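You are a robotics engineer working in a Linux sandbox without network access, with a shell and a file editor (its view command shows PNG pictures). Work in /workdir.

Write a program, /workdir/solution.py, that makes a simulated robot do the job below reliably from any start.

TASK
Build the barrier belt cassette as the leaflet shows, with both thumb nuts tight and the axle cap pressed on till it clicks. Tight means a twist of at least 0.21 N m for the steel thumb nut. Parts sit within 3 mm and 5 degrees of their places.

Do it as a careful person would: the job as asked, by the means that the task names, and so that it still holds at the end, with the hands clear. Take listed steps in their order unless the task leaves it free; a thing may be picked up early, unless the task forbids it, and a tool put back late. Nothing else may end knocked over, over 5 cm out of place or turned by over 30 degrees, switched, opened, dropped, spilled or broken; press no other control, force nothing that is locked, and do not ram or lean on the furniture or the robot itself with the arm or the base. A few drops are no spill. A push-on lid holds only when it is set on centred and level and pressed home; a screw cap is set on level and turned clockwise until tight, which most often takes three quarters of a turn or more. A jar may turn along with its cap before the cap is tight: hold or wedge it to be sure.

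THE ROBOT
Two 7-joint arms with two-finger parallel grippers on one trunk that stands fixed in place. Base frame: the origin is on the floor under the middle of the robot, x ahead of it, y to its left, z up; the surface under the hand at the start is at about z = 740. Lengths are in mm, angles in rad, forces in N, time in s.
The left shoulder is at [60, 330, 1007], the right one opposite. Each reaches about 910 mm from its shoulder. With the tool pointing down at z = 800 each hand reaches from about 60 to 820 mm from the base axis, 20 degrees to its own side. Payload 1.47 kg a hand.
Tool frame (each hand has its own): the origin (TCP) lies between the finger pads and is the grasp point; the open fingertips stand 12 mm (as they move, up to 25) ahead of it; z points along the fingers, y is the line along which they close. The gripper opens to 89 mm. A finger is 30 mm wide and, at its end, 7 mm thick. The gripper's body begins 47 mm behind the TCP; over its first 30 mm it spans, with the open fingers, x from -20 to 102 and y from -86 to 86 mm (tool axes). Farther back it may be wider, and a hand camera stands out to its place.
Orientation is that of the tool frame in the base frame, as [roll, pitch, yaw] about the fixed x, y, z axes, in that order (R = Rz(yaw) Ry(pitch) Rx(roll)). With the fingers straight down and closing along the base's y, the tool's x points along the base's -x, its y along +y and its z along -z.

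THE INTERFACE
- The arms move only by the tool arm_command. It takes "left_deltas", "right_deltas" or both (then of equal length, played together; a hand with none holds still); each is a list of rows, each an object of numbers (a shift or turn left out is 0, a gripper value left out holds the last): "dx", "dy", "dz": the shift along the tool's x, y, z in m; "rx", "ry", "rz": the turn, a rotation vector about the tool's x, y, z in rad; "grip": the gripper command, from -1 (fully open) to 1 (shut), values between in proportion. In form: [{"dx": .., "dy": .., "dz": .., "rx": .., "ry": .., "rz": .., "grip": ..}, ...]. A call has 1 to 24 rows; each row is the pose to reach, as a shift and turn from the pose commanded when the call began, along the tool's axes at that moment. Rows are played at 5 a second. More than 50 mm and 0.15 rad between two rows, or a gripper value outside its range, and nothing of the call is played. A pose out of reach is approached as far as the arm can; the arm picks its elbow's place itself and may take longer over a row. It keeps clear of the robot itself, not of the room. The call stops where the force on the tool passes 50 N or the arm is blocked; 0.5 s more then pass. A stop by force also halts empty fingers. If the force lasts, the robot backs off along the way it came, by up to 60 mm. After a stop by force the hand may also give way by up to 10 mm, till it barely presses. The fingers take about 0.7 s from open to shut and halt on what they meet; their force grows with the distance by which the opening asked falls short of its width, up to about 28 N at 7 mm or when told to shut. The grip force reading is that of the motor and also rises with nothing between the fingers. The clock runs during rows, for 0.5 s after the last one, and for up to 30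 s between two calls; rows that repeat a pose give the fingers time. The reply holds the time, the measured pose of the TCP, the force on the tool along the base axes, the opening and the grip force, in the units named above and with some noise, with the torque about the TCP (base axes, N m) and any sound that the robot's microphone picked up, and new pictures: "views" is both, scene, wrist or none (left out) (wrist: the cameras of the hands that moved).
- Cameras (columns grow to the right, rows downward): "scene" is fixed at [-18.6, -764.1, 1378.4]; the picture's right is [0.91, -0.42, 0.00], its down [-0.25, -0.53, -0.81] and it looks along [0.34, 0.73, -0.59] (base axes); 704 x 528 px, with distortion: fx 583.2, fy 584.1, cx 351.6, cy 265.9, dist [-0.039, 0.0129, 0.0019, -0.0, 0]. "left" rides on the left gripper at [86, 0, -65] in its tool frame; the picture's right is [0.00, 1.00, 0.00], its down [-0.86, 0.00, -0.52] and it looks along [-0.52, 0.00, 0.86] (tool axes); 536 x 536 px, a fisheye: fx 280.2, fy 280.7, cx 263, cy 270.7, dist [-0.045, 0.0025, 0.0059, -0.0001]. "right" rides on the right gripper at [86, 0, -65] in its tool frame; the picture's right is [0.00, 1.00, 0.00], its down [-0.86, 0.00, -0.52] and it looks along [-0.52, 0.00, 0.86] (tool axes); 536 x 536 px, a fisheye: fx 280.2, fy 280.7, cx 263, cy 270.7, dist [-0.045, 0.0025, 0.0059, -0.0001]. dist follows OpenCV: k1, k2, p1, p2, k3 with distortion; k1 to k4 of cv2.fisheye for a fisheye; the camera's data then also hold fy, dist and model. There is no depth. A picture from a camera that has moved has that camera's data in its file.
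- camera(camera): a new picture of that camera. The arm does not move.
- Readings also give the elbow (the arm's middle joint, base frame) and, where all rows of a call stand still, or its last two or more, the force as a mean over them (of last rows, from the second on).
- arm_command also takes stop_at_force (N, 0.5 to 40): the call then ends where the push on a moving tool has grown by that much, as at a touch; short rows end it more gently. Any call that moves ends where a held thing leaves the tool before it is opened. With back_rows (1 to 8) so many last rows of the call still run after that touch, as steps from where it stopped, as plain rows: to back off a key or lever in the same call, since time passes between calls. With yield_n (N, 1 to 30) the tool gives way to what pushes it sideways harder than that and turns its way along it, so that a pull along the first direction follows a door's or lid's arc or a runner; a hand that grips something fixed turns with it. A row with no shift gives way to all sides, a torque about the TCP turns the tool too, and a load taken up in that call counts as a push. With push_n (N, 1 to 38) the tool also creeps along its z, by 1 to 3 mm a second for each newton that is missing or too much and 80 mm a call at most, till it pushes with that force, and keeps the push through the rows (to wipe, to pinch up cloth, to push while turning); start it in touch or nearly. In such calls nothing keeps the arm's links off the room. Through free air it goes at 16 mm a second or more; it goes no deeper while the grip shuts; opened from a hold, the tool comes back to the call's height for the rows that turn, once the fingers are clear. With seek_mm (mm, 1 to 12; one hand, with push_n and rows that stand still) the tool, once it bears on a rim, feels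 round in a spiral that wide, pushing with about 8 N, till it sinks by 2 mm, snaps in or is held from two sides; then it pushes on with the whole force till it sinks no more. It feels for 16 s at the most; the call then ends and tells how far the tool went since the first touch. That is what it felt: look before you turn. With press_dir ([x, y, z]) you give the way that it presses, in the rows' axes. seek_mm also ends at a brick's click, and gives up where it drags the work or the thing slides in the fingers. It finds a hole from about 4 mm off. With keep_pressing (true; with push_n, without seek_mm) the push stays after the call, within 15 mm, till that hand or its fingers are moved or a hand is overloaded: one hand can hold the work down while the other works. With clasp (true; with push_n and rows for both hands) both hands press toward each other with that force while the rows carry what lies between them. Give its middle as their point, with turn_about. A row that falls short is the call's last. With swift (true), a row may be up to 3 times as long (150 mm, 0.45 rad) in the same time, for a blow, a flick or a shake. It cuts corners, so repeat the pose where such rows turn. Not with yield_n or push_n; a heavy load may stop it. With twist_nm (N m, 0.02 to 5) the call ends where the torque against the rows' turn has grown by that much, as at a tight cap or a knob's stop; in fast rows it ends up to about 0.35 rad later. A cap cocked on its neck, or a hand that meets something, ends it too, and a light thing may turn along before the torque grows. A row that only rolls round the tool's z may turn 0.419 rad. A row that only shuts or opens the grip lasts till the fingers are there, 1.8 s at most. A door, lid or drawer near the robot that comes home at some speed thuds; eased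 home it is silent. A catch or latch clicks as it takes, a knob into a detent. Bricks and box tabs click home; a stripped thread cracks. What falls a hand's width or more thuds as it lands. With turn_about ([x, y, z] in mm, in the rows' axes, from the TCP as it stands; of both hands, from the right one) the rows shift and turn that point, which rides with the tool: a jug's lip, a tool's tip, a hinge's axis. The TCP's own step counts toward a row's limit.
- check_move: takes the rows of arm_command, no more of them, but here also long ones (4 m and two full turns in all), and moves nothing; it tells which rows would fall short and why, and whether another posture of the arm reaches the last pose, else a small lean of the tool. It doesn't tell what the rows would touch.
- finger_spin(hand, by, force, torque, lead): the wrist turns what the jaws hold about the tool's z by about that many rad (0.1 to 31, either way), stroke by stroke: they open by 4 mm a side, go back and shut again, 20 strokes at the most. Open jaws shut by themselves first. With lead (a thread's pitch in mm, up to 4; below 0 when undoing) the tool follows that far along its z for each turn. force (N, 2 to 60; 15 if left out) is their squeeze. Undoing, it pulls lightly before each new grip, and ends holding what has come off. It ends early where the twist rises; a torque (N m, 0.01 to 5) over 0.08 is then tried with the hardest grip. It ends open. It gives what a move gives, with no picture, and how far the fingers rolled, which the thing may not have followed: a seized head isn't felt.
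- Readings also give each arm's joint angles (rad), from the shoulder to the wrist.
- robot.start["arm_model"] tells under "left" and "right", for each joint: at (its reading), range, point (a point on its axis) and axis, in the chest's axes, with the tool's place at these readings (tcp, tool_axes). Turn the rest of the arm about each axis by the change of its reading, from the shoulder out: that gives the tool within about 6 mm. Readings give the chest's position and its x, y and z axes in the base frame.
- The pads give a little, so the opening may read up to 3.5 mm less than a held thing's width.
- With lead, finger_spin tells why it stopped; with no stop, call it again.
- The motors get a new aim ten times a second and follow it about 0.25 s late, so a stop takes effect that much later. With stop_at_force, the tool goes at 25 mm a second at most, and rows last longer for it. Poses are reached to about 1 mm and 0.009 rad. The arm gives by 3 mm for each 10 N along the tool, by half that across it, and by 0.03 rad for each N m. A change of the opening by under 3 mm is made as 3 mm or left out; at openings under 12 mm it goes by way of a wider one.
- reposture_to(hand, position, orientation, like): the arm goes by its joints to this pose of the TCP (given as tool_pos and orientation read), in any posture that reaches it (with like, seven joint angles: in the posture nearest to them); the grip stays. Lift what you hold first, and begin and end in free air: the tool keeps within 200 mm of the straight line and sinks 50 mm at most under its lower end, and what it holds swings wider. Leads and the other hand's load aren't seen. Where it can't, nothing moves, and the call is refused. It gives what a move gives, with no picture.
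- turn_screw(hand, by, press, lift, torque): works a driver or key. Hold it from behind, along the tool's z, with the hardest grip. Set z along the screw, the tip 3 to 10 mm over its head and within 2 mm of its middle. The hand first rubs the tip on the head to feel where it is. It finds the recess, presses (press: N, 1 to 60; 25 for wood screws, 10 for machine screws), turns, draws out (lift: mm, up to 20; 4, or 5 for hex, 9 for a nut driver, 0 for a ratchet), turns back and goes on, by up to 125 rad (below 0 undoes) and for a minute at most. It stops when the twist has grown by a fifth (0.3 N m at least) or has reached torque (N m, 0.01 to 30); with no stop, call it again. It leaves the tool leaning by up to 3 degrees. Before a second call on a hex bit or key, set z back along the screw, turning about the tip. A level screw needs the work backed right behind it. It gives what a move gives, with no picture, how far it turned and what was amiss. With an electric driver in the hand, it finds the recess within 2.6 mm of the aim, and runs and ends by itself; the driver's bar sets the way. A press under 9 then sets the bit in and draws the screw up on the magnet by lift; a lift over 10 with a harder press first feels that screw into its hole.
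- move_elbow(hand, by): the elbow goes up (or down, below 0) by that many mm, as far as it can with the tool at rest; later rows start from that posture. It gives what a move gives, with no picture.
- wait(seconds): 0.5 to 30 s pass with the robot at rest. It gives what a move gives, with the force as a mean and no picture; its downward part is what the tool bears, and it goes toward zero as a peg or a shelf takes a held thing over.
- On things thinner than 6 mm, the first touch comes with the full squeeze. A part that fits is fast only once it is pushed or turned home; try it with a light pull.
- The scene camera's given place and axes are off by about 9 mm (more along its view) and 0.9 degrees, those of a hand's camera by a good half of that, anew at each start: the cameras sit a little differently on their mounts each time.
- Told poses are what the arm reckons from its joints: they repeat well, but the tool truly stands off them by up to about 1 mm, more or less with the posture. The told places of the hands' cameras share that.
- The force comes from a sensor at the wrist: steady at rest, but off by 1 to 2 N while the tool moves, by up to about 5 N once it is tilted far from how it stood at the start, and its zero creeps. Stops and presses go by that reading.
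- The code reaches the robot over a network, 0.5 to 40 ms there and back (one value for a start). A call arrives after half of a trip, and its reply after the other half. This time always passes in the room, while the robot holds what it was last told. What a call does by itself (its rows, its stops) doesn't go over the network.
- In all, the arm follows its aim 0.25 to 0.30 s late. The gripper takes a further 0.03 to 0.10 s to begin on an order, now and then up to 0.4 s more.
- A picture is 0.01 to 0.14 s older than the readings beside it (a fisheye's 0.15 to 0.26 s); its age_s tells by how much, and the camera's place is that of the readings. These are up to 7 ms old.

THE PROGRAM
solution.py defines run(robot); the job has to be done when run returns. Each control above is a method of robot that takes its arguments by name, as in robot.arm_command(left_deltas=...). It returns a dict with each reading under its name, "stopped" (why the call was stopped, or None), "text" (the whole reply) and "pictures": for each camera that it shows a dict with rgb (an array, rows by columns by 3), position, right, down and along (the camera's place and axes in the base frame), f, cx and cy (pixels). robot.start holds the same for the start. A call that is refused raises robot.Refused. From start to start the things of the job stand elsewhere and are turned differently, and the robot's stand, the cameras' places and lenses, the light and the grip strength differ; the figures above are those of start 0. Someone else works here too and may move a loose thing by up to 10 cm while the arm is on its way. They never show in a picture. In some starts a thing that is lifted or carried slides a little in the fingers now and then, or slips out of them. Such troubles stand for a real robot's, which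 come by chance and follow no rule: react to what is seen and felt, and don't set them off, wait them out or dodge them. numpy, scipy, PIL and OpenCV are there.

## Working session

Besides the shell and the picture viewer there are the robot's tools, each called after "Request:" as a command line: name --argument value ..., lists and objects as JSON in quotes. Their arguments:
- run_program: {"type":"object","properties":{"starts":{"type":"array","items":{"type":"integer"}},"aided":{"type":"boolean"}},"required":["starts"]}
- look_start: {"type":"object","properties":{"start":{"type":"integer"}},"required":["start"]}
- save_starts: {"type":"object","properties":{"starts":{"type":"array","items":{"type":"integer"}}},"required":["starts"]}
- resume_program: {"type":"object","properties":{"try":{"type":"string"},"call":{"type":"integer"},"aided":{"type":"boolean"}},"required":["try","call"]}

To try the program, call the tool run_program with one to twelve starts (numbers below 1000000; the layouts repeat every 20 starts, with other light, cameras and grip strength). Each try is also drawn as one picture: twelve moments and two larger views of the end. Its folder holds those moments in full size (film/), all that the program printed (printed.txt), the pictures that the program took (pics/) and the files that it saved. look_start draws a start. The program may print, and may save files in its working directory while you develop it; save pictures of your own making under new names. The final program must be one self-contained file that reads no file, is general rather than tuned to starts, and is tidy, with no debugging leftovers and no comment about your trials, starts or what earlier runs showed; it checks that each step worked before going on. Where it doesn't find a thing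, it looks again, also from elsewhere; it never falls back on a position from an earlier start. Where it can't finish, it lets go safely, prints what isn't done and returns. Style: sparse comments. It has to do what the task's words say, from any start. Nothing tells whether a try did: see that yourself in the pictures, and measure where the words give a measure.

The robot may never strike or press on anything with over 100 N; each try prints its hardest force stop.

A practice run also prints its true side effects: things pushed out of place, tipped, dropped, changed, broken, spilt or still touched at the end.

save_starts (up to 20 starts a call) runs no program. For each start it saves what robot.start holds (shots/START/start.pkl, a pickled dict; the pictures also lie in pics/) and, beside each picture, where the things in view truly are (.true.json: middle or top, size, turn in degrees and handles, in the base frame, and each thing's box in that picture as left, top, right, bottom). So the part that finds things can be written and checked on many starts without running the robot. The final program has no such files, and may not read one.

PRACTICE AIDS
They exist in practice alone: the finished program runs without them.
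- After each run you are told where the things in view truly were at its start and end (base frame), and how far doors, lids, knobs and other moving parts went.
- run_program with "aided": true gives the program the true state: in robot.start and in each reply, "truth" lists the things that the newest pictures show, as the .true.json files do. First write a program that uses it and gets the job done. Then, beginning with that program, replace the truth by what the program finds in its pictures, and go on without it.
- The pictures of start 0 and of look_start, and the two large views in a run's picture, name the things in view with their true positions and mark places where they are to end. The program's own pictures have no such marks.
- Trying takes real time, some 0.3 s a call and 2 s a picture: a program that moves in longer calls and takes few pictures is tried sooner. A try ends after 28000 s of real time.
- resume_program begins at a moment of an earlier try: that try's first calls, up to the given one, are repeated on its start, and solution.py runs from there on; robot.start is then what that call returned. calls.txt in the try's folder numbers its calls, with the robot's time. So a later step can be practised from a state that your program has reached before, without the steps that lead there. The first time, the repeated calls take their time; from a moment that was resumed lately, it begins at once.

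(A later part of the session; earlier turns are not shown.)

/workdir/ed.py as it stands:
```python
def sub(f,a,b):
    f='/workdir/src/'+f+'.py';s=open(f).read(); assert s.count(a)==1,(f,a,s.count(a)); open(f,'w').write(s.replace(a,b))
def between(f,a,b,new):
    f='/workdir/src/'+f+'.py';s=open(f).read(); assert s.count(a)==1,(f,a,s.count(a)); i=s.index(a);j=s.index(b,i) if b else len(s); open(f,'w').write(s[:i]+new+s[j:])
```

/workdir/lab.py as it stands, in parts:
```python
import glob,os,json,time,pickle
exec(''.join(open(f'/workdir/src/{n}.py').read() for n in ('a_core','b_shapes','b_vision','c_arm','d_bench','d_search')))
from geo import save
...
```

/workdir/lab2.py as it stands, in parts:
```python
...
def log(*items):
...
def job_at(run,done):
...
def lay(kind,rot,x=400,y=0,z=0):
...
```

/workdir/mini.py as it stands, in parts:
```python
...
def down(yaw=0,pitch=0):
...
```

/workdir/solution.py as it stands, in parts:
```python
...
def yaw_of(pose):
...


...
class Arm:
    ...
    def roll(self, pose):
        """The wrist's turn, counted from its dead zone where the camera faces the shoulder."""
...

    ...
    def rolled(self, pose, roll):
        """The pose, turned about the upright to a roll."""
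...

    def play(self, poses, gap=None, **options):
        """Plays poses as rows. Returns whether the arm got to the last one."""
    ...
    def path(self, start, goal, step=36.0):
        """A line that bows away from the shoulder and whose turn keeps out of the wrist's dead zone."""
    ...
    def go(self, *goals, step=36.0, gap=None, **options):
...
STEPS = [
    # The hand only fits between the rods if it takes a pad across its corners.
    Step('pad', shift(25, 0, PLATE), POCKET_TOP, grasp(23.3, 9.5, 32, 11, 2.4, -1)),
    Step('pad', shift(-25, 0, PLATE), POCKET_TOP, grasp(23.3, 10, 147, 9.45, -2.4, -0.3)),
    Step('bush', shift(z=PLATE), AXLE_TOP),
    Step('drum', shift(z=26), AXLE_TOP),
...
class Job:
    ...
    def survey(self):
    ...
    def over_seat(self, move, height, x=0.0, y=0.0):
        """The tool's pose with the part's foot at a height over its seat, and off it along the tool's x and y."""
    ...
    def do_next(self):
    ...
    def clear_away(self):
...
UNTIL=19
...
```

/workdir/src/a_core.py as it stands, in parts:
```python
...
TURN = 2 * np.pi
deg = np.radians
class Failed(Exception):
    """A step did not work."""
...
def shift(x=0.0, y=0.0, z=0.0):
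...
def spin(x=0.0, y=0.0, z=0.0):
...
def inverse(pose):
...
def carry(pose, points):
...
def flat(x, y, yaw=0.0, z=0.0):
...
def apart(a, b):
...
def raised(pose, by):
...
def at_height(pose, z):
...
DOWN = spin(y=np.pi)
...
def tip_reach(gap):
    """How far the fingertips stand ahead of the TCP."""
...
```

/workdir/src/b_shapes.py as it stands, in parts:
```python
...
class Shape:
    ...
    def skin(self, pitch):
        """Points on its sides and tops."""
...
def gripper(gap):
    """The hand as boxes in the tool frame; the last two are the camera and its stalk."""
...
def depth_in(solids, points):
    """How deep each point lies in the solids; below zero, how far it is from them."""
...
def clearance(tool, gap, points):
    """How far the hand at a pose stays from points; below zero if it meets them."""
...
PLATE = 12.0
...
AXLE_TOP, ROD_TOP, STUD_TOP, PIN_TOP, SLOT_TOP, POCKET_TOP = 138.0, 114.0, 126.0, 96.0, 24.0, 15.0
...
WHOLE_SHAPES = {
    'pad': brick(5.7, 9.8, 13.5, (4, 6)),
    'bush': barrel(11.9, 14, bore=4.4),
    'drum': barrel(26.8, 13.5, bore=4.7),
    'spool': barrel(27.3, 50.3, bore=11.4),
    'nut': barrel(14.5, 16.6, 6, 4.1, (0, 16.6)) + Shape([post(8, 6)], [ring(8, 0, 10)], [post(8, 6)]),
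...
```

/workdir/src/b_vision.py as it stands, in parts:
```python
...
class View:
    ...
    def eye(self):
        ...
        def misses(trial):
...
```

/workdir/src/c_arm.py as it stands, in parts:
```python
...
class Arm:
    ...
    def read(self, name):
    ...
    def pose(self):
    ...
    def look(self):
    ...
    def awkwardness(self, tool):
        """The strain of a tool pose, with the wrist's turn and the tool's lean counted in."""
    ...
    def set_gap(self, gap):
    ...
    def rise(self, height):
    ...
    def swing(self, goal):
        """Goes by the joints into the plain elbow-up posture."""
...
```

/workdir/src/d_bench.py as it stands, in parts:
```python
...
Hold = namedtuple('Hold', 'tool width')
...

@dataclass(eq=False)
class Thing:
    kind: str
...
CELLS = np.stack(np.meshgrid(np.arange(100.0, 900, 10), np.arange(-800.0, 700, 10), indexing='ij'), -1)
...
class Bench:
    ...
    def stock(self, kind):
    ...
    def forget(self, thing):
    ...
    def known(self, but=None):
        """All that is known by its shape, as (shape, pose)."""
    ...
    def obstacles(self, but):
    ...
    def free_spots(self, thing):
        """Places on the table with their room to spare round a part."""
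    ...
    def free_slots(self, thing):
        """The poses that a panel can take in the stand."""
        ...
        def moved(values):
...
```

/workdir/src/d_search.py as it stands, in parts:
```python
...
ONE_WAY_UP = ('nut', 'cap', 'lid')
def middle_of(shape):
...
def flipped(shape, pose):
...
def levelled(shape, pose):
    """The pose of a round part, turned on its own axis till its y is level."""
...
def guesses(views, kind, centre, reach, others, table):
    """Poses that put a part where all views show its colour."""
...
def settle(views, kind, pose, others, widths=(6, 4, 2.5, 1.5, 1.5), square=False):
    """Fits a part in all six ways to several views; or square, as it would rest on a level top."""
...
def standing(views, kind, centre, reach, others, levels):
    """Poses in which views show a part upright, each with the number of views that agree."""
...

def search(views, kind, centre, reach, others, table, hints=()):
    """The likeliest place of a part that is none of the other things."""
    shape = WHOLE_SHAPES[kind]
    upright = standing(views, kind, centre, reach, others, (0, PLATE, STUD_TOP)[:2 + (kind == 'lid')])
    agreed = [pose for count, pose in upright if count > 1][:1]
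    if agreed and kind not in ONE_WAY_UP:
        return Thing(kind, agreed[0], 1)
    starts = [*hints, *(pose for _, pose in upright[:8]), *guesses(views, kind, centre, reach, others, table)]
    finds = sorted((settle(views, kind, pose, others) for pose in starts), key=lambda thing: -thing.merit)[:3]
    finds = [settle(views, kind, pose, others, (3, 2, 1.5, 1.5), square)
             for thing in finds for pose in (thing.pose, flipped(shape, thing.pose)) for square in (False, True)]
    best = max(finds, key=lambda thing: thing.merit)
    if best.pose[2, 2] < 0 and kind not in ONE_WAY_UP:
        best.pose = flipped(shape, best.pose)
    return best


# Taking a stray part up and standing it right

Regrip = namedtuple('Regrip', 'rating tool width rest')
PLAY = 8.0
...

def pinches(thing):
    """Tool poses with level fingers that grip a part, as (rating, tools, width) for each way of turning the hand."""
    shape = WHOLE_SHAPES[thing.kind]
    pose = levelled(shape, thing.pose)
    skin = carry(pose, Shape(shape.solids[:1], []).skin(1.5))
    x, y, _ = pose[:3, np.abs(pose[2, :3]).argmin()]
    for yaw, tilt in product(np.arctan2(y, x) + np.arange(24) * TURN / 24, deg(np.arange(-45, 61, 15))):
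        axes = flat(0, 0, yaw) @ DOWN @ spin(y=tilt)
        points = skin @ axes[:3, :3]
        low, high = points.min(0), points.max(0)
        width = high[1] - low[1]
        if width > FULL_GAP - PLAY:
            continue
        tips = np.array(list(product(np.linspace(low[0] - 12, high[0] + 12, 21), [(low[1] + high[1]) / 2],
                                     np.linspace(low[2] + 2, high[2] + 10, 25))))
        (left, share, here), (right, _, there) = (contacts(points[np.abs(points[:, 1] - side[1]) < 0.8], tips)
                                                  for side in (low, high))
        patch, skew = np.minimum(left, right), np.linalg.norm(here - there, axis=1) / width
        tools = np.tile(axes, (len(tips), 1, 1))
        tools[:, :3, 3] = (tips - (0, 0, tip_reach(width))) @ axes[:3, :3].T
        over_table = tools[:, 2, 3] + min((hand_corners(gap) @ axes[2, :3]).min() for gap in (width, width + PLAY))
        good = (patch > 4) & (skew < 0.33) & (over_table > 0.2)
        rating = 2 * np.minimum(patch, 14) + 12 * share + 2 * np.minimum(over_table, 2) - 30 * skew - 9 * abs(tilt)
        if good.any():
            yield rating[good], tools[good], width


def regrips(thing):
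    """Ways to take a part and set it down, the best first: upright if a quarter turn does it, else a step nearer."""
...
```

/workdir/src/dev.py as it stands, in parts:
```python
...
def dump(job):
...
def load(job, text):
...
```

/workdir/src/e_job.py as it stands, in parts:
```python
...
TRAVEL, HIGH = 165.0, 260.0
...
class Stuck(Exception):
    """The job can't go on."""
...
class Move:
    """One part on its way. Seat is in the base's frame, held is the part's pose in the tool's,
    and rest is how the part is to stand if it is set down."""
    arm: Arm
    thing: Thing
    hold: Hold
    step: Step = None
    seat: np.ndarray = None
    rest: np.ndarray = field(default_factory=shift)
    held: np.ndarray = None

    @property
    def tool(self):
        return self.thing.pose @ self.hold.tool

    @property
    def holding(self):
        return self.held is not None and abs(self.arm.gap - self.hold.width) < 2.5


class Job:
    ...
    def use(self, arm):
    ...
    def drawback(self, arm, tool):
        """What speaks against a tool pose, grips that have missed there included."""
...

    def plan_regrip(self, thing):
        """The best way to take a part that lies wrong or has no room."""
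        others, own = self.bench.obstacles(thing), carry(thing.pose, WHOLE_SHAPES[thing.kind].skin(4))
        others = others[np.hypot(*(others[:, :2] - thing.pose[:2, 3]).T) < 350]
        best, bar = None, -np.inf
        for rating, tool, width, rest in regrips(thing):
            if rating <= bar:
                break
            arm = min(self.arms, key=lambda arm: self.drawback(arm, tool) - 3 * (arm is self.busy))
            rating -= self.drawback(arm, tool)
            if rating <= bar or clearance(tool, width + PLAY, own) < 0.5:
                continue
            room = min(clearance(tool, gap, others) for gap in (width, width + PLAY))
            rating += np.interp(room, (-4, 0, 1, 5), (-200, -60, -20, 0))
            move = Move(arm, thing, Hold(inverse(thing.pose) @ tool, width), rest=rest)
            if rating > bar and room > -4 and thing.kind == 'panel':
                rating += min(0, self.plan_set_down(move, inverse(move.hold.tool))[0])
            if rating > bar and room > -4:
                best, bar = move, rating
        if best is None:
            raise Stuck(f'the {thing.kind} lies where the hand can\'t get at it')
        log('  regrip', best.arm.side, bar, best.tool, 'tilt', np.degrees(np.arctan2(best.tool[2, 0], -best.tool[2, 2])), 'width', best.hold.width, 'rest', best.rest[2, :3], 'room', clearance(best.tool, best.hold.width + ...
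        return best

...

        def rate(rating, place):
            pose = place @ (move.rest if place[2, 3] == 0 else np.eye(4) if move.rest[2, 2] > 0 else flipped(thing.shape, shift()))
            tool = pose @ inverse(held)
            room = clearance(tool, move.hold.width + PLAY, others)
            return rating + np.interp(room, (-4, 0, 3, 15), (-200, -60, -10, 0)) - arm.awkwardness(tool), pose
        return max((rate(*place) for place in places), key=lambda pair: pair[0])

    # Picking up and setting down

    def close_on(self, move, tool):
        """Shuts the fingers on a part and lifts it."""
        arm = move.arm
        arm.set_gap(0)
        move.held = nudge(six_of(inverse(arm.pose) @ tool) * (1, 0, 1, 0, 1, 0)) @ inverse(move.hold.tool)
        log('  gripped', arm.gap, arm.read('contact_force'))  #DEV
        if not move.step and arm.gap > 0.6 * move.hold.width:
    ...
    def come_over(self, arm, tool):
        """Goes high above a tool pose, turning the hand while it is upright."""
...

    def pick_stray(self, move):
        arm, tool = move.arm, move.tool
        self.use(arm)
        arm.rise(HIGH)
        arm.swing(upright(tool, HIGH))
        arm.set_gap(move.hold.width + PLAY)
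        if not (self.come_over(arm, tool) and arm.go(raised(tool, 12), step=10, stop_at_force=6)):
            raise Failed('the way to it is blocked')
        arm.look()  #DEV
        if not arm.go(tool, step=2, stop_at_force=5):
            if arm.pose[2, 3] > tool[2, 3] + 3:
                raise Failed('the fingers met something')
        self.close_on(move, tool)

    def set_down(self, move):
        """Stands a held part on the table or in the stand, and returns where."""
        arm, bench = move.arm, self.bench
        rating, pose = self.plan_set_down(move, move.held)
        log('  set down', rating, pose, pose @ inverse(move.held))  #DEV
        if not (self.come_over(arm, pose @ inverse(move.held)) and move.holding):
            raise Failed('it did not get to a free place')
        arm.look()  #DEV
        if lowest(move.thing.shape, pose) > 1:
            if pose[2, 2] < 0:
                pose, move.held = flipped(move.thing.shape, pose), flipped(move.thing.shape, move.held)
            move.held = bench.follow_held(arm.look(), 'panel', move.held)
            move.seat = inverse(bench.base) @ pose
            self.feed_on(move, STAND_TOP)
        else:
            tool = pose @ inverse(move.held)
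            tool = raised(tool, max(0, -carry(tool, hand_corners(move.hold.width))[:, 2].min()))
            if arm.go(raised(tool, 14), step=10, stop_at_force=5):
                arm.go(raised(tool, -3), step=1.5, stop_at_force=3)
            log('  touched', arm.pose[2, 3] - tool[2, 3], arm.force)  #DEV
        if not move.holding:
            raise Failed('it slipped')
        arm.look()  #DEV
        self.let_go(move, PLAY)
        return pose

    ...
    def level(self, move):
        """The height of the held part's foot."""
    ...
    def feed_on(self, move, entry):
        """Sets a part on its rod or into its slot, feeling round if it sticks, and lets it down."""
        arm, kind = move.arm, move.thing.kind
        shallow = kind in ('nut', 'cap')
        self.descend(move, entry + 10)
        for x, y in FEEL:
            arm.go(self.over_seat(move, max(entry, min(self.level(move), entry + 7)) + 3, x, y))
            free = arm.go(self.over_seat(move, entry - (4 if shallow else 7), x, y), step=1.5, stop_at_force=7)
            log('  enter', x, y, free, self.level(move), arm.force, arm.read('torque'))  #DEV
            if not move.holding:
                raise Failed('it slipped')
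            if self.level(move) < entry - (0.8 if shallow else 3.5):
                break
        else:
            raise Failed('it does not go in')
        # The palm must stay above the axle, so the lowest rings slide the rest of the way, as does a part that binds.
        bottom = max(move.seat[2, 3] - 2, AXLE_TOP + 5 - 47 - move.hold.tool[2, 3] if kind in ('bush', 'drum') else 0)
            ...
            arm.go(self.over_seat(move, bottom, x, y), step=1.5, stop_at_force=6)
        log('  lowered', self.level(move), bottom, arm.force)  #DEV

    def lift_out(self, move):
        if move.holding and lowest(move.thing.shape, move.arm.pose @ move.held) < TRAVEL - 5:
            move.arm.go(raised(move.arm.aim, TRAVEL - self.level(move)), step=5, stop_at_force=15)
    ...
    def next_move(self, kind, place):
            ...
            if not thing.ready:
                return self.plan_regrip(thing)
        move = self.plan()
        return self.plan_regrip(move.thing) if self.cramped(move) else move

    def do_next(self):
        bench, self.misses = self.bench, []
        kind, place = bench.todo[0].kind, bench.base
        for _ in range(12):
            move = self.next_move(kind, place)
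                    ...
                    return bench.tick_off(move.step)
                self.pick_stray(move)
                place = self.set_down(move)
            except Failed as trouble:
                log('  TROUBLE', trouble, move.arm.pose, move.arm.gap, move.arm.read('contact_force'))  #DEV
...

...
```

```bash
cd /workdir && python3 - <<'E'
from ed import *
between('d_search','def search(views','# Taking a stray','''def search(views, kind, centre, reach, others, table, hints=()):
    """The likeliest place of a part that is none of the other things."""
    shape = WHOLE_SHAPES[kind]
    upright = standing(views, kind, centre, reach, others, (0, PLATE, STUD_TOP)[:2 + (kind == 'lid')])
    agreed = [pose for count, pose in upright if count > 1][:1]
    if agreed and shape.height > 40:
        return Thing(kind, agreed[0], 1)
    starts = agreed or [*hints, *(pose for _, pose in upright[:8]), *guesses(views, kind, centre, reach, others, table)]
    finds = sorted((settle(views, kind, pose, others) for pose in starts), key=lambda thing: -thing.merit)[:3]
    middle, turns = shift(*middle_of(shape)), [np.eye(4), DOWN, spin(y=np.pi / 2), spin(x=np.pi / 2)]
    finds = [settle(views, kind, levelled(shape, thing.pose) @ middle @ turn @ inverse(middle), others, (3, 2, 1.5, 1.5), square)
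             for thing, turn, square in product(finds, turns, (False, True))]
    best = max(finds, key=lambda thing: thing.merit)
    if best.pose[2, 2] < 0 and kind not in ONE_WAY_UP:
        best.pose = flipped(shape, best.pose)
    return best


''')
sub('d_search','''    x, y, _ = pose[:3, np.abs(pose[2, :3]).argmin()]
    for yaw, tilt in product(np.arctan2(y, x) + np.arange(24) * TURN / 24, deg(np.arange(-45, 61, 15))):
''','''    for yaw, tilt in product(headings(pose), deg(np.arange(-45, 61, 15))):
''')
sub('d_search','''def pinches(thing):''','''def headings(pose):
    """Level directions all round, starting from the most level axis of a pose."""
    x, y, _ = pose[:3, np.abs(pose[2, :3]).argmin()]
    return np.arctan2(y, x) + np.arange(24) * TURN / 24


def pinches(thing):''')
open('src/d_search.py','a').write('''

def shoves(thing, bench):
    """Ways to push a part into the open with shut fingers, as (rating, the tool's first pose, its shift)."""
    shape, points = WHOLE_SHAPES[thing.kind], thing.cloud
    middle, foot = carry(thing.pose, middle_of(shape)), points[:, 2].min()
    near = [(other.solids, inverse(pose)) for other, pose in bench.known(thing) if apart(pose, thing.pose) < 280]
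    beyond = cKDTree(np.vstack([bench.clutter[:, :2], CELLS[~bench.table]]))

    def room(moved):
        return min([beyond.query(moved[:, :2])[0].min()] + [-depth_in(solids, carry(into, moved)).max() for solids, into in near])

    for yaw in headings(levelled(shape, thing.pose)):
        frame_ = flat(*middle[:2], yaw, foot + 1.5)
        rooms = [room(points + length * frame_[:3, 0]) for length in range(0, 101, 10)]
        free = np.cumsum(np.less(rooms, min(rooms[0], 0) - 1.5)) == 0
        gains = np.where(free, np.minimum(rooms, 40) - np.arange(11) / 4, -100)
        local = carry(inverse(frame_), points)
        behind = local[np.abs(local[:, 1]) < 16, 0].min()
        for quarter, aside in product(range(4), (0, -7, 7)) if gains.argmax() > 1 else []:
            tool = frame_ @ shift(behind - (19, 11)[quarter % 2], aside, tip_reach(0)) @ spin(z=quarter * TURN / 4) @ DOWN
            if clearance(tool, 0, points) > 1:
                yield gains.max() / 2 - abs(aside) / 2 - 5 * (quarter % 2 == 0), tool, (10 * gains.argmax() + 4) * frame_[:3, 0]
'''.replace('frame_','lane'))

sub('e_job','''    """One part on its way. Seat is in the base's frame, held is the part's pose in the tool's,
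    and rest is how the part is to stand if it is set down."""''','''    """One part on its way. Seat is in the base's frame, held is the part's pose in the tool's,
    rest is how the part is to stand if it is set down, and push is its shift if it is only pushed."""''')
sub('e_job',"    held: np.ndarray = None\n","    held: np.ndarray = None\n    push: np.ndarray = None\n")
between('e_job','    def plan_regrip(self','    # Picking up and setting','''    def handiest(self, tool):
        return min(self.arms, key=lambda arm: self.drawback(arm, tool) - 3 * (arm is self.busy))

    def plan_rescue(self, thing):
        """The best way to take or push a part that lies wrong or has no room."""
        others, own = self.bench.obstacles(thing), carry(thing.pose, WHOLE_SHAPES[thing.kind].skin(4))
        others = others[np.hypot(*(others[:, :2] - thing.pose[:2, 3]).T) < 350]
        best, bar = None, -300
        for rating, tool, width, rest in regrips(thing):
            arm = self.handiest(tool)
            rating -= self.drawback(arm, tool)
            if rating <= bar or clearance(tool, width + PLAY, own) < 0.5:
                continue
            rating += leeway(min(clearance(tool, gap, others) for gap in (width, width + PLAY)))
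            move = Move(arm, thing, Hold(inverse(thing.pose) @ tool, width), rest=rest)
            if rating > bar and thing.kind == 'panel':
                rating += min(0, self.plan_set_down(move, inverse(move.hold.tool))[0])
            if rating > bar:
                best, bar = move, rating
        for rating, tool, push in shoves(thing, self.bench) if bar < 20 else []:
            arm = self.handiest(tool)
            rating -= self.drawback(arm, tool)
            if rating > bar:
                rating += leeway(min(clearance(shift(*share * push) @ tool, 0, others) for share in np.linspace(0, 1, 6)))
            if rating > bar:
                best, bar = Move(arm, thing, Hold(inverse(thing.pose) @ tool, 0), push=push), rating
        if best is None:
            raise Stuck(f'the {thing.kind} lies where the hand cannot get at it')
        log('  rescue', best.arm.side, bar, best.tool, 'tilt', np.degrees(np.arctan2(best.tool[2, 0], -best.tool[2, 2])), 'width', best.hold.width, 'rest', best.rest[2, :3], 'push', best.push, 'room', clearance(best.tool, best.hold.width + PLAY * (best.push is None), others))  #DEV
        return best

    def plan_set_down(self, move, held):
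        """The rating and pose of the best place for a part: a free spot, or for an upright panel a slot of the stand."""
        bench, arm, thing = self.bench, move.arm, move.thing
        stands = move.rest[2, 2] > 0.99 or move.rest[2, 2] < -0.99 and thing.kind not in ONE_WAY_UP
        rest = move.rest
        places = [(0, slot) for slot in bench.free_slots(thing) if thing.kind == 'panel' and stands]
        if places:
            rest = np.eye(4) if rest[2, 2] > 0 else flipped(thing.shape, np.eye(4))
        else:
            spots, room = bench.free_spots(thing)
            ratings = np.minimum(room, 80) / 2 - 40 - np.abs(np.hypot(*(spots - arm.shoulder).T) - 430) / 10
            ratings -= np.hypot(*(spots - arm.pose[:2, 3]).T) / 30 + np.maximum(0, -arm.sign * spots[:, 1]) / 10
            for _ in range(14):
                spot = spots[ratings.argmax()]
                places += [(ratings.max(), flat(*spot, yaw)) for yaw in np.arange(12) * TURN / 12]
                ratings[np.hypot(*(spots - spot).T) < 50] -= 100
        others, later = bench.obstacles(thing), [] if stands else regrips(Thing(thing.kind, rest))[:48:8]
        best = -np.inf, None
        for rating, place in places:
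            tool = place @ rest @ inverse(held)
            rating -= arm.awkwardness(tool)
            if rating > best[0]:
                rating += leeway(clearance(tool, move.hold.width + PLAY, others) / 3)
            if rating > best[0] and later:
                rating += max(regrip.rating - later[0].rating - min(arm.awkwardness(place @ regrip.tool) for arm in self.arms)
                              + leeway(clearance(place @ regrip.tool, regrip.width + PLAY, others) / 3) for regrip in later)
            best = max(best, (rating, place @ rest), key=lambda pair: pair[0])
        return best

''')
sub('e_job','''@dataclass
class Move:''','''def leeway(room):
    """A rating of the hand's room."""
    return np.interp(room, (-5, -3, 0, 1, 5), (-1000, -200, -60, -20, 0))


@dataclass
class Move:''')
between('e_job','    def pick_stray(self','    def set_down(self','''    def reach_for(self, move, gap):
        """Brings the fingers down to a part that lies anyhow."""
        arm, tool = move.arm, move.tool
        self.use(arm)
        arm.rise(HIGH)
        arm.swing(upright(tool, HIGH))
        arm.set_gap(gap)
        if not (self.come_over(arm, tool) and arm.go(raised(tool, 12), step=10, stop_at_force=6)):
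            raise Failed('the way to it is blocked')
        arm.look()  #DEV
        if not arm.go(tool, step=2, stop_at_force=5):
            if arm.pose[2, 3] > tool[2, 3] + 3:
                raise Failed('the fingers met something')
            arm.go(raised(arm.aim, 1.2))

    def shove(self, move):
        """Pushes a part along with shut fingers, and returns where it should be."""
        arm = move.arm
        self.reach_for(move, 0)
        start = arm.aim
        arm.go(shift(*move.push) @ start, step=4, stop_at_force=4)
        way = arm.pose[:3, 3] - start[:3, 3]
        log('  pushed', way, arm.read('contact_force'))  #DEV
        arm.look()  #DEV
        arm.go(shift(*-4 * move.push / np.linalg.norm(move.push)) @ arm.aim)
        arm.go(at_height(arm.aim, TRAVEL), step=5, stop_at_force=8)
        self.misses.append((arm, move.tool))
        return shift(*way) @ move.thing.pose

    def move_over(self, move):
        self.reach_for(move, move.hold.width + PLAY)
        self.close_on(move, move.tool)
        return self.set_down(move)

''')
sub('e_job','''                self.pick_stray(move)
                place = self.set_down(move)
''','''                place = self.move_over(move) if move.push is None else self.shove(move)
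''')
sub('e_job',"                return self.plan_regrip(thing)\n","                return self.plan_rescue(thing)\n")
sub('e_job',"return self.plan_regrip(move.thing) if","return self.plan_rescue(move.thing) if")
sub('e_job',"        kind, place = bench.todo[0].kind, bench.base\n","        kind = bench.todo[0].kind\n        place = next((thing.pose for thing in bench.stock(kind)), bench.base)\n")
sub('e_job',"""        log('  lowered', self.level(move), bottom, arm.force)  #DEV
""","""        log('  lowered', self.level(move), bottom, arm.force)  #DEV
        if kind == 'lid' and self.level(move) > STUD_TOP - 3:
            raise Failed('it rests on the studs')
""")
E
cat > t33.py <<'E'
from lab2 import *
job=job_at('022_start3',4)
th=lay('roller',spin(z=np.arctan2(.99,-.17))@spin(y=np.pi/2),477.5,24.1)
job.bench.forget([t for t in job.bench.stock('roller') if t.pose[0,3]>400][0])
t0=time.time();m=job.plan_rescue(th);print(time.time()-t0)
job=job_at('022_start20',7)
job.bench.forget([t for t in job.bench.stock('bush') if t.pose[1,3]>0][0])
for at in ((440,-120),(515,100)):
    th=lay('bush',spin(z=.22)@spin(x=-np.pi/2),*at)
    for i in range(3):
        t0=time.time();m=job.plan_rescue(th);r,p=job.plan_set_down(m,inverse(m.hold.tool));log(r,p,p[2,2],time.time()-t0);th=Thing('bush',p)
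        if abs(p[2,2])>.99: break
E
python3 t33.py
```

```text
  rescue right -129.21 (485.2 -20.8 32.8 @99.7) tilt -45.00 width 16.58 rest [ 0. -0. -1.] push None room -2.69
3.1410274505615234
  rescue left 44.58 (439.2 -116.3 31.8 @102.6) tilt -0.00 width 23.79 rest [ 0. -1.  0.] push None room 30.73
-18.19 (261.5 -86.8 11.5 @12.6) 0.00 1.24
  rescue right 79.24 (255.9 -61.8 29.4 @-77.4) tilt -30.00 width 23.79 rest [0. 0. 1.] push None room 16.55
-10.35 (440.0 -120.0 0.0 @42.6) 1.00 0.46
  rescue left 79.24 (519.1 81.8 29.4 @102.6) tilt -30.00 width 23.79 rest [-0.  0. -1.] push None room 13.50
-18.19 (260.0 -80.0 14.0 @-77.4) -1.00 0.46
```

```bash
cd /workdir && cat > t35.py <<'E'
from lab2 import *
job=job_at('022_start3',4)
th=lay('roller',spin(z=np.arctan2(.99,-.17))@spin(y=np.pi/2),477.5,24.1)
job.bench.forget([t for t in job.bench.stock('roller') if t.pose[0,3]>400][0])
others=job.bench.obstacles(th)
for r,t,p in sorted(shoves(th,job.bench),key=lambda x:-x[0])[:30]:
    log(r,t,p,np.round([clearance(shift(*s*p)@t,0,others) for s in np.linspace(0,1,6)],1))
print([(t.kind,t.pose[:2,3].round()) for t in job.bench.things if apart(t.pose,th.pose)<200])
im=np.uint8(job.bench.table)*100;c=job.bench.clutter
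im[((c[:,0]-100)//10).astype(int),((c[:,1]+800)//10).astype(int)]=200
o=others;im=cv2.resize(im,None,fx=8,fy=8,interpolation=0);im[((o[:,0]-95)*.8).astype(int).clip(0,639),((o[:,1]+805)*.8).astype(int).clip(0,1199)]=255
o=th.cloud;im=np.dstack([im]*3);im[((o[:,0]-95)*.8).astype(int),((o[:,1]+805)*.8).astype(int)]=(0,255,255);cv2.imwrite('v/c1.png',im[::-1,::-1])
E
python3 t35.py
```

```text
11.72 (498.6 53.9 25.8 @-35.3) [-19.63 -27.76   0.  ] [-9.5 -9.5 -9.5 -9.5 -9.5 -6.5]
11.72 (498.6 53.9 25.8 @144.7) [-19.63 -27.76   0.  ] [-9.5 -9.5 -9.5 -9.5 -9.5 -6.5]
11.53 (495.9 73.9 25.8 @-20.3) [-15.23 -41.28   0.  ] [-9.5 -9.5 -9.5 -9.5 -9.5 -9.5]
11.53 (495.9 73.9 25.8 @159.7) [-15.23 -41.28   0.  ] [-9.5 -9.5 -9.5 -9.5 -9.5 -9.5]
10.32 (499.0 42.0 25.8 @-50.3) [-18.45 -15.34   0.  ] [-7.  -7.  -6.2 -4.  -3.2 -4.5]
10.32 (499.0 42.0 25.8 @129.7) [-18.45 -15.34   0.  ] [-7.  -7.  -6.2 -4.  -2.9 -3.2]
8.22 (504.3 49.8 25.8 @-35.3) [-19.63 -27.76   0.  ] [-8.2 -8.2 -8.2 -8.2 -8.2 -6.1]
8.22 (504.3 49.8 25.8 @144.7) [-19.63 -27.76   0.  ] [-6.7 -6.6 -4.2 -4.2 -4.2 -4.2]
8.03 (502.5 71.5 25.8 @-20.3) [-15.23 -41.28   0.  ] [-9.5 -9.5 -9.5 -9.5 -9.5 -9.5]
8.03 (502.5 71.5 25.8 @159.7) [-15.23 -41.28   0.  ] [-9.5 -9.5 -9.5 -9.5 -9.5 -9.5]
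7.85 (489.6 78.8 25.8 @-5.3) [ -7.7  -83.65   0.  ] [-9.5 -9.5 -9.5 -6.4 -3.5 -3.5]
7.85 (489.6 78.8 25.8 @174.7) [ -7.7  -83.65   0.  ] [-9.5 -9.5 -9.5 -6.4 -6.5 -6.5]
6.82 (503.5 36.6 25.8 @-50.3) [-18.45 -15.34   0.  ] [-10.5 -10.5 -10.3  -5.5  -4.5  -4.5]
6.82 (503.5 36.6 25.8 @129.7) [-18.45 -15.34   0.  ] [-10.5 -10.5 -10.3  -5.5  -3.4  -3.2]
6.72 (503.2 60.4 25.8 @-125.3) [-19.63 -27.76   0.  ] [-9.5 -9.5 -9.5 -8.6 -3.9 -2.8]
6.72 (503.2 60.4 25.8 @54.7) [-19.63 -27.76   0.  ] [-9.5 -9.5 -9.5 -4.6 -3.9 -3.6]
6.53 (498.7 81.4 25.8 @-110.3) [-15.23 -41.28   0.  ] [-9.5 -9.5 -9.5 -9.5 -7.4 -4.1]
6.53 (498.7 81.4 25.8 @69.7) [-15.23 -41.28   0.  ] [-9.5 -9.5 -9.5 -9.5 -3.4 -9.6]
6.35 (483.3 87.4 25.8 @-95.3) [ -7.7  -83.65   0.  ] [-9.5 -9.5 -9.5 -2.8 -1.8 -6.5]
6.35 (483.3 87.4 25.8 @84.7) [ -7.7  -83.65   0.  ] [-9.5 -9.5 -7.7 -9.8 -1.1 -8.9]
6.03 (504.6 36.6 25.8 @-155.3) [-21.8  -10.05   0.  ] [-9.5 -9.5 -9.5 -9.5 -9.5 -7.1]
6.03 (504.6 36.6 25.8 @24.7) [-21.8  -10.05   0.  ] [-9.5 -9.5 -9.5 -9.5 -7.9 -3.4]
5.32 (505.1 47.1 25.8 @-140.3) [-18.45 -15.34   0.  ] [-10.5 -10.5  -9.5  -9.5  -8.5  -8.5]
5.32 (505.1 47.1 25.8 @39.7) [-18.45 -15.34   0.  ] [-10.5 -10.5  -9.5  -9.1  -4.3  -3.2]
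3.50 (504.1 28.7 25.8 @-170.3) [-23.65  -4.06   0.  ] [-5.5 -5.9 -5.5 -5.5 -5.5 -5.5]
3.50 (504.1 28.7 25.8 @9.7) [-23.65  -4.06   0.  ] [-11.   -8.8  -5.5  -5.5  -5.5  -5.5]
3.22 (497.5 64.5 25.8 @-125.3) [-19.63 -27.76   0.  ] [-9.5 -9.5 -9.5 -8.6 -2.8 -2.8]
3.22 (508.9 56.4 25.8 @-125.3) [-19.63 -27.76   0.  ] [-10.5 -10.5 -10.5 -10.5  -8.1  -3.6]
3.22 (497.5 64.5 25.8 @54.7) [-19.63 -27.76   0.  ] [-9.5 -9.5 -9.5 -4.6 -4.5 -5.2]
3.22 (508.9 56.4 25.8 @54.7) [-19.63 -27.76   0.  ] [-10.5 -10.5 -10.5 -10.5  -8.1  -5.8]
[('panel', array([ 556., -200.])), ('cap', array([587., -66.])), ('roller', array([372., 104.])), ('pillar', array([430., 162.])), ('bush', array([422., -41.]))]
```

View /workdir/v/c1.png

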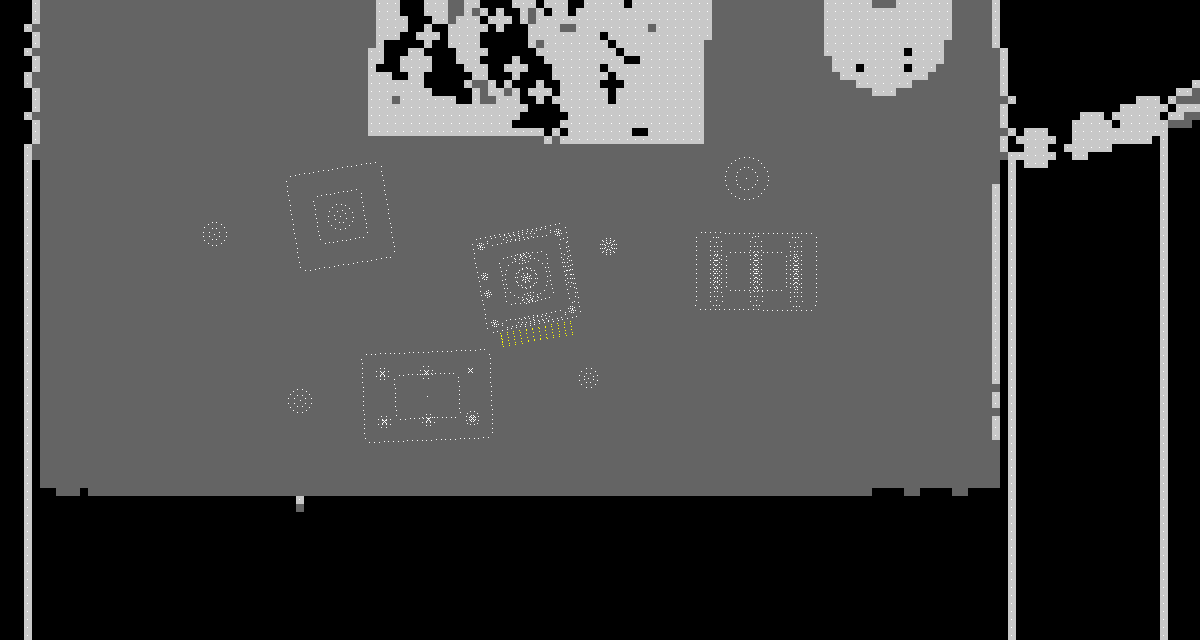

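```bash
cd /workdir && python3 - <<'E'
from ed import *
between('d_search','    def room(moved):','        local = carry(inverse(lane)','''    def room(moved):
        return np.min([beyond.query(moved[:, :2])[0]] + [-depth_in(solids, carry(into, moved)) for solids, into in near], 0)

    for yaw in headings(levelled(shape, thing.pose)):
        lane = flat(*middle[:2], yaw, foot + 1.5)
        rooms = np.array([room(points + length * lane[:3, 0]) for length in range(0, 101, 10)])
        free = np.cumsum(rooms.min(1) < min(rooms[0].min(), 0) - 2) == 0
        gains = np.where(free, np.minimum(np.median(rooms, 1), 40) - np.arange(11) / 4, -100)
''')
sub('d_search','product(range(4), (0, -7, 7))','product(range(4), (0, -5, 5, -10, 10))')
E
python3 t35.py | head -12; python3 t33.py | head -2
```

```text
18.49 (499.0 42.0 25.8 @-50.3) [-33.83 -28.13   0.  ] [-7.  -6.7 -3.2 -4.5 -4.5 -3.7]
18.49 (499.0 42.0 25.8 @129.7) [-33.83 -28.13   0.  ] [-7.  -6.7 -3.2 -2.1 -1.5  1.3]
16.12 (498.6 53.9 25.8 @-35.3) [-25.4  -35.93   0.  ] [-9.5 -9.5 -9.5 -9.5 -5.3 -4.5]
16.12 (498.6 53.9 25.8 @144.7) [-25.4  -35.93   0.  ] [-9.5 -9.5 -9.5 -9.5 -5.3  1.2]
16.03 (503.7 14.4 25.8 @-110.3) [-41.28  15.23   0.  ] [-7.5 -7.5 -3.1 -2.6 -5.5  0.2]
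16.03 (503.7 14.4 25.8 @69.7) [-41.28  15.23   0.  ] [-5.7 -5.7 -4.1 -4.4 -4.4 -3.7]
15.99 (502.2 38.1 25.8 @-50.3) [-33.83 -28.13   0.  ] [-10.5  -9.6  -3.2  -4.5  -4.5  -4.5]
15.99 (502.2 38.1 25.8 @129.7) [-33.83 -28.13   0.  ] [-10.5  -9.6  -3.2  -3.3  -1.5   1.3]
15.74 (495.9 73.9 25.8 @-20.3) [-22.16 -60.04   0.  ] [-9.5 -9.5 -9.5 -9.5 -2.9  1.4]
15.74 (495.9 73.9 25.8 @159.7) [-22.16 -60.04   0.  ] [-9.5 -9.5 -9.5 -9.5 -2.9  1.4]
13.75 (483.3 87.4 25.8 @-95.3) [  -9.53 -103.56    0.  ] [-9.5 -9.5 -3.7 -1.8 -6.5 -9.8]
13.75 (492.5 78.5 25.8 @-5.3) [  -9.53 -103.56    0.  ] [-9.5 -9.5 -9.5 -6.5 -6.5 -6.5]
  rescue right -129.21 (485.2 -20.8 32.8 @99.7) tilt -45.00 width 16.58 rest [ 0. -0. -1.] push None room -2.69
5.138835430145264
```

```bash
cd /workdir && cat >> t35.py <<'E'
print('--')
L=[(min(clearance(shift(*s*p)@t,0,others) for s in np.linspace(0,1,6)),r,t,p) for r,t,p in shoves(th,job.bench)]
for c,r,t,p in sorted(L,key=lambda x:-x[0])[:12]:
    log(r,t,p,np.round([clearance(shift(*s*p)@t,0,others) for s in np.linspace(0,1,6)],1))
print(gripper(0))
E
python3 t35.py | sed -n '/^--/,$p' | cut -c1-900
```

```text
--
16.03 (503.7 14.4 25.8 @69.7) [-41.28  15.23   0.  ] [-5.7 -5.7 -4.1 -4.4 -4.4 -3.7]
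5.08 (513.1 11.2 25.8 @54.7) [-19.6   13.85   0.  ] [-6.3 -6.3 -6.3 -6.3 -6.3 -6.3]
13.62 (502.6 51.0 25.8 @144.7) [-25.4  -35.93   0.  ] [-6.6 -6.2 -6.2 -6.2 -4.1 -0.3]
11.12 (506.7 48.1 25.8 @144.7) [-25.4  -35.93   0.  ] [-6.6 -4.3 -3.4 -3.5 -3.3 -3.1]
11.12 (506.7 48.1 25.8 @-35.3) [-25.4  -35.93   0.  ] [-6.6 -5.2 -5.2 -5.2 -3.3 -4.5]
18.49 (499.0 42.0 25.8 @-50.3) [-33.83 -28.13   0.  ] [-7.  -6.7 -3.2 -4.5 -4.5 -3.7]
18.49 (499.0 42.0 25.8 @129.7) [-33.83 -28.13   0.  ] [-7.  -6.7 -3.2 -2.1 -1.5  1.3]
11.33 (501.5 24.2 25.8 @-65.3) [-30.88 -14.23   0.  ] [-7.4 -4.5 -4.5 -4.5 -3.4  3.4]
11.33 (501.5 24.2 25.8 @114.7) [-30.88 -14.23   0.  ] [-7.4 -3.3 -3.5 -2.9  1.2  6.8]
8.83 (506.7 32.1 25.8 @-155.3) [-30.88 -14.23   0.  ] [-7.5 -7.5 -7.5 -6.7 -6.6 -6.6]
8.83 (506.7 32.1 25.8 @24.7) [-30.88 -14.23   0.  ] [-7.5 -7.5 -7.5 -6.6 -6.6 -6.6]
16.03 (503.7 14.4 25.8 @-110.3) [-41.28  15.23   0.  ] [-7.5 -7.5 -3.1 -2.6 -5.5  0.2]
[Solid(x=4, y=0.0, low=-62, high=-47, half_x=24, half_y=50.5, round=False), Solid(x=3, y=0.0, low=-80, high=-62, half_x=26, half_y=50.5, round=False), Solid(x=2, y=0.0, low=-100, high=-80, half_x=29, half_y=50.5, round=False), Solid(x=0.0, y=0.0, low=-260, high=-100, half_x=38, half_y=50, round=False), Solid(x=-42, y=0.0, low=-120, high=-82, half_x=12, half_y=14, round=False), Solid(x=0.0, y=-3.5, low=np.float64(-17.741360134997855), high=np.float64(24.258639865002145), half_x=15, half_y=3.5, round=False), Solid(x=0.0, y=-10.0, low=np.float64(-17.741360134997855), high=np.float64(17.258639865002145), half_x=8, half_y=3, round=False), Solid(x=0.0, y=-11.0, low=np.float64(-29.741360134997855), high=np.float64(-17.741360134997855), half_x=14, half_y=8, round=False), Solid(x=0.0, y=-24.0, low=np.float64(-35.741360134997855), high=np.float64(-21.741360134997855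), half_x=7, half_y=10, round=Fa
```

```bash
cd /workdir && python3 - <<'E'
from ed import *
between('d_search','        local = carry(inverse(lane)',None,'''        if gains.argmax() < 2:
            continue
        local = carry(inverse(lane), points)
        behind = local[np.abs(local[:, 1]) < 16, 0].min() - 4
        for quarter, tilt, aside in product(range(4), (0, -20, 20, -35, 35), (0, -6, 6, -12, 12)):
            tool = spin(z=quarter * TURN / 4) @ DOWN @ spin(y=deg(tilt)) @ shift(z=-tip_reach(0))
            tips = carry(tool, list(product((-15, 15), (-7, 7), [tip_reach(0)])))
            tool = lane @ shift(behind - tips[:, 0].max(), aside, -tips[:, 2].min()) @ tool
            if clearance(tool, 0, points) > 1 and clearance(shift(*9 * lane[:3, 0]) @ tool, 0, points) < -2:
                rating = gains.max() / 2 - abs(aside) / 2 - abs(tilt) / 10 - 5 * (quarter % 2 == 0)
                yield rating, tool, (10 * gains.argmax() + 4) * lane[:3, 0]
''')
sub('d_search','''    shape, points = WHOLE_SHAPES[thing.kind], thing.cloud
    middle, foot''','''    shape = WHOLE_SHAPES[thing.kind]
    points = carry(thing.pose, shape.skin(5))
    middle, foot''')
between('e_job','        for rating, tool, push in shoves','        if best is None:','''        for rating, tool, push in sorted(shoves(thing, self.bench), key=lambda shove: -shove[0]) if bar < 20 else []:
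            arm = self.handiest(tool)
            rating -= self.drawback(arm, tool)
            if rating > bar and rating + leeway(clearance(tool, 0, others)) > bar:
                rating += leeway(min(clearance(shift(*share * push) @ tool, 0, others) for share in np.linspace(0, 1, 8)))
                if rating > bar:
                    best, bar = Move(arm, thing, Hold(inverse(thing.pose) @ tool, 0), push=push), rating
''')
E
python3 t33.py | head -2
```

```text
  rescue right -98.54 (448.2 74.9 29.3 @9.7) tilt -20.00 width 0 rest [0. 0. 1.] push [  17.6 -102.5    0. ] room -0.78
4.347030401229858
```

```bash
cd /workdir && cat > build.py <<'E'
import sys,base64,zlib,pickle,glob
# build.py UNTIL DROPS [run:done ...]   DROPS: 0 or count@first-last
src=''.join(open(f'src/{n}.py').read() for n in ('a_core','b_shapes','b_vision','c_arm','d_bench','d_search','e_job'))
states={}
for a in sys.argv[3:]:
    run,done=a.split(':');raw=open(f'runs/{run}/state{int(done):02d}.pkl','rb').read();s=pickle.loads(raw)
    t=[l.split()[3] for l in open(f'runs/{run}/trace.txt') if l.startswith(f"{s['calls']} ")] or [l.split()[3] for l in open(f'runs/{run}/trace.txt') if l.startswith(f"{s['calls']-1} ")]
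    print(run,'resume at call',s['calls'],t);states[float(t[0][1:])]=base64.b64encode(zlib.compress(raw)).decode()
open('solution.py','w').write(src+open('src/dev.py').read()+f'\nUNTIL={sys.argv[1]}\nDROPS={sys.argv[2]!r}\nSTATES={states!r}\n')
compile(open('solution.py').read(),'s','exec')
E
python3 - <<'E'
from ed import *
between('dev','def run(robot):',None,'''_aim, PLANNED = Job.take_aim, {}


def take_aim(self, move):
    done, arm = len(STEPS) - len(self.bench.todo), move.arm
    if done in PLANNED:
        goal = self.over_seat(move, TRAVEL)
        spot = goal.copy()
        spot[:2, 3] = (flat(*self.bench.base[:2, 3], yaw_of(goal)) @ shift(x=80))[:2, 3]
        spot = arm.rolled(spot, arm.roll(goal))
        poses = arm.path(arm.aim, spot, 20) + arm.path(spot, goal, 40)
        arm.play(poses[:1 + int(PLANNED.pop(done) * len(poses))])
        log('  DROP', move.thing.kind, arm.pose, inverse(self.bench.base) @ arm.pose)
        arm.set_gap(move.hold.width + 5)
        arm.set_gap(0)
        raise Failed('dropped')
    _aim(self, move)


Job.take_aim = take_aim


def run(robot):
    job = Job(robot)
    if DROPS != '0':
        count, span = DROPS.split('@')
        rng = np.random.default_rng(int(np.sum(robot.start['pictures']['scene']['rgb'])) if robot.start.get('pictures') else 1)
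        PLANNED.update({int(i): rng.uniform() for i in rng.choice(eval(span), int(count), replace=False)})
    try:
        if STATES and robot.start['time_s'] > 5:
            load(job, STATES[min(STATES, key=lambda t: abs(t - robot.start['time_s']))])
        else:
            job.survey()
        first = len(STEPS) - len(job.bench.todo)
        while True:
            dump(job)
            done = len(STEPS) - len(job.bench.todo)
            if not job.bench.todo or done >= (UNTIL if UNTIL > 0 else first - UNTIL):
                break
            job.do_next()
        job.clear_away()
    except Exception:
        log(traceback.format_exc()[-700:])
        print('FAILED')
''')
E
python3 build.py -1 0 022_start3:4 022_start20:7 022_start14:15 022_start4:12 022_start21:11
```

```text
022_start3 resume at call 250 ['t428.0']
022_start20 resume at call 290 ['t488.4']
022_start14 resume at call 523 ['t885.0']
022_start4 resume at call 413 ['t694.9']
022_start21 resume at call 372 ['t643.9']
```

Request:
resume_program --try "022_start3" --call 250 --aided true

```text
start 3: the program ran to its end; ended at 624 s after 110 calls; force stops 0; side effects: none; picture: runs/023_start3/film.png
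truly, at the start (base frame, mm): cassette base middle [548.0, 37.0, 809.0], turned -170.0 degrees; nylon bush middle [422.0, -40.0, 747.0], turned -140.0 degrees; nylon bush middle [389.0, 38.0, 747.0], turned -169.0 degrees; spring drum middle [400.0, -194.0, 747.0], turned -57.0 degrees; red belt spool middle [671.0, -239.0, 765.0], turned -174.0 degrees; brake pad middle [380.0, -320.0, 747.0], turned -146.0 degrees; brake pad middle [482.0, -63.0, 747.0], turned -2.0 degrees; corner pillar middle [369.0, 215.0, 799.0], turned -88.0 degrees; corner pillar middle [371.0, 160.0, 799.0], turned -88.0 degrees; corner pillar middle [428.0, 217.0, 799.0], turned -88.0 degrees; corner pillar middle [431.0, 162.0, 799.0], turned -88.0 degrees; belt roller middle [373.0, 105.0, 796.0], turned -88.0 degrees; belt roller middle [433.0, 108.0, 796.0], turned -88.0 degrees; wall panel middle [555.0, -200.0, 798.0], turned 0.0 degrees; wall panel middle [555.0, -250.0, 798.0], turned 0.0 degrees; wall panel middle [555.0, -300.0, 798.0], turned 0.0 degrees
truly, at the end (base frame, mm): cassette base middle [547.0, 37.0, 809.0], turned -170.0 degrees; nylon bush middle [422.0, -40.0, 747.0], turned -140.0 degrees; spring drum middle [547.0, 36.0, 773.0], turned 57.0 degrees; red belt spool middle [671.0, -239.0, 765.0], turned -174.0 degrees; brake pad middle [571.0, 42.0, 759.0], turned 10.0 degrees; brake pad middle [523.0, 32.0, 759.0], turned 10.0 degrees; corner pillar middle [369.0, 215.0, 799.0], turned -88.0 degrees; corner pillar middle [371.0, 160.0, 799.0], turned -88.0 degrees; corner pillar middle [428.0, 217.0, 799.0], turned -88.0 degrees; corner pillar middle [431.0, 162.0, 799.0], turned -88.0 degrees; belt roller middle [373.0, 105.0, 796.0], turned -88.0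 degrees; belt roller middle [528.0, 85.0, 796.0], turned 17.0 degrees; wall panel middle [555.0, -200.0, 798.0], turned 0.0 degrees; wall panel middle [555.0, -250.0, 798.0], turned 0.0 degrees; wall panel middle [555.0, -300.0, 798.0], turned 0.0 degrees; cassette lid middle [625.0, 270.0, 750.0], turned 99.0 degrees
```

Request:
resume_program --try "022_start20" --call 290 --aided true

```text
start 20: the program ran to its end; ended at 794 s after 184 calls; force stops 0; side effects: none; picture: runs/024_start20/film.png
truly, at the start (base frame, mm): cassette base middle [385.0, 31.0, 809.0], turned 91.0 degrees; nylon bush middle [538.0, -150.0, 747.0], turned 128.0 degrees; nylon bush middle [516.0, 63.0, 747.0], turned 29.0 degrees; spring drum middle [519.0, -84.0, 747.0], turned 174.0 degrees; red belt spool middle [249.0, -76.0, 765.0], turned -55.0 degrees; brake pad middle [316.0, -426.0, 747.0], turned 177.0 degrees; brake pad middle [464.0, -430.0, 747.0], turned -71.0 degrees; corner pillar middle [293.0, 305.0, 799.0], turned -112.0 degrees; corner pillar middle [272.0, 254.0, 799.0], turned -112.0 degrees; corner pillar middle [348.0, 282.0, 799.0], turned -112.0 degrees; corner pillar middle [328.0, 231.0, 799.0], turned -112.0 degrees; belt roller middle [252.0, 203.0, 796.0], turned -112.0 degrees; belt roller middle [307.0, 180.0, 796.0], turned -112.0 degrees; wall panel middle [437.0, -256.0, 798.0], turned 1.0 degrees; wall panel middle [437.0, -306.0, 798.0], turned 1.0 degrees; wall panel middle [438.0, -356.0, 798.0], turned 1.0 degrees
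truly, at the end (base frame, mm): cassette base middle [385.0, 31.0, 809.0], turned 91.0 degrees; nylon bush middle [385.0, 31.0, 837.0], turned -95.0 degrees; spring drum middle [385.0, 31.0, 773.0], turned -58.0 degrees; red belt spool middle [385.0, 30.0, 805.0], turned 171.0 degrees; brake pad middle [385.0, 55.0, 759.0], turned 91.0 degrees; brake pad middle [385.0, 5.0, 759.0], turned 92.0 degrees; corner pillar middle [293.0, 304.0, 799.0], turned -112.0 degrees; corner pillar middle [272.0, 253.0, 799.0], turned -112.0 degrees; corner pillar middle [348.0, 282.0, 799.0], turned -112.0 degrees; corner pillar middle [328.0, 231.0, 799.0], turned -112.0 degrees; belt roller middle [437.0, 20.0, 796.0], turned 160.0 degrees; belt roller middle [437.0, 43.0, 796.0], turned 144.0 degrees; wall panel middle [437.0, -256.0, 798.0], turned 1.0 degrees; wall panel middle [437.0, -306.0, 798.0], turned 1.0 degrees; wall panel middle [438.0, -356.0, 798.0], turned 1.0 degrees; cassette lid middle [478.0, 216.0, 750.0], turned 103.0 degrees
```

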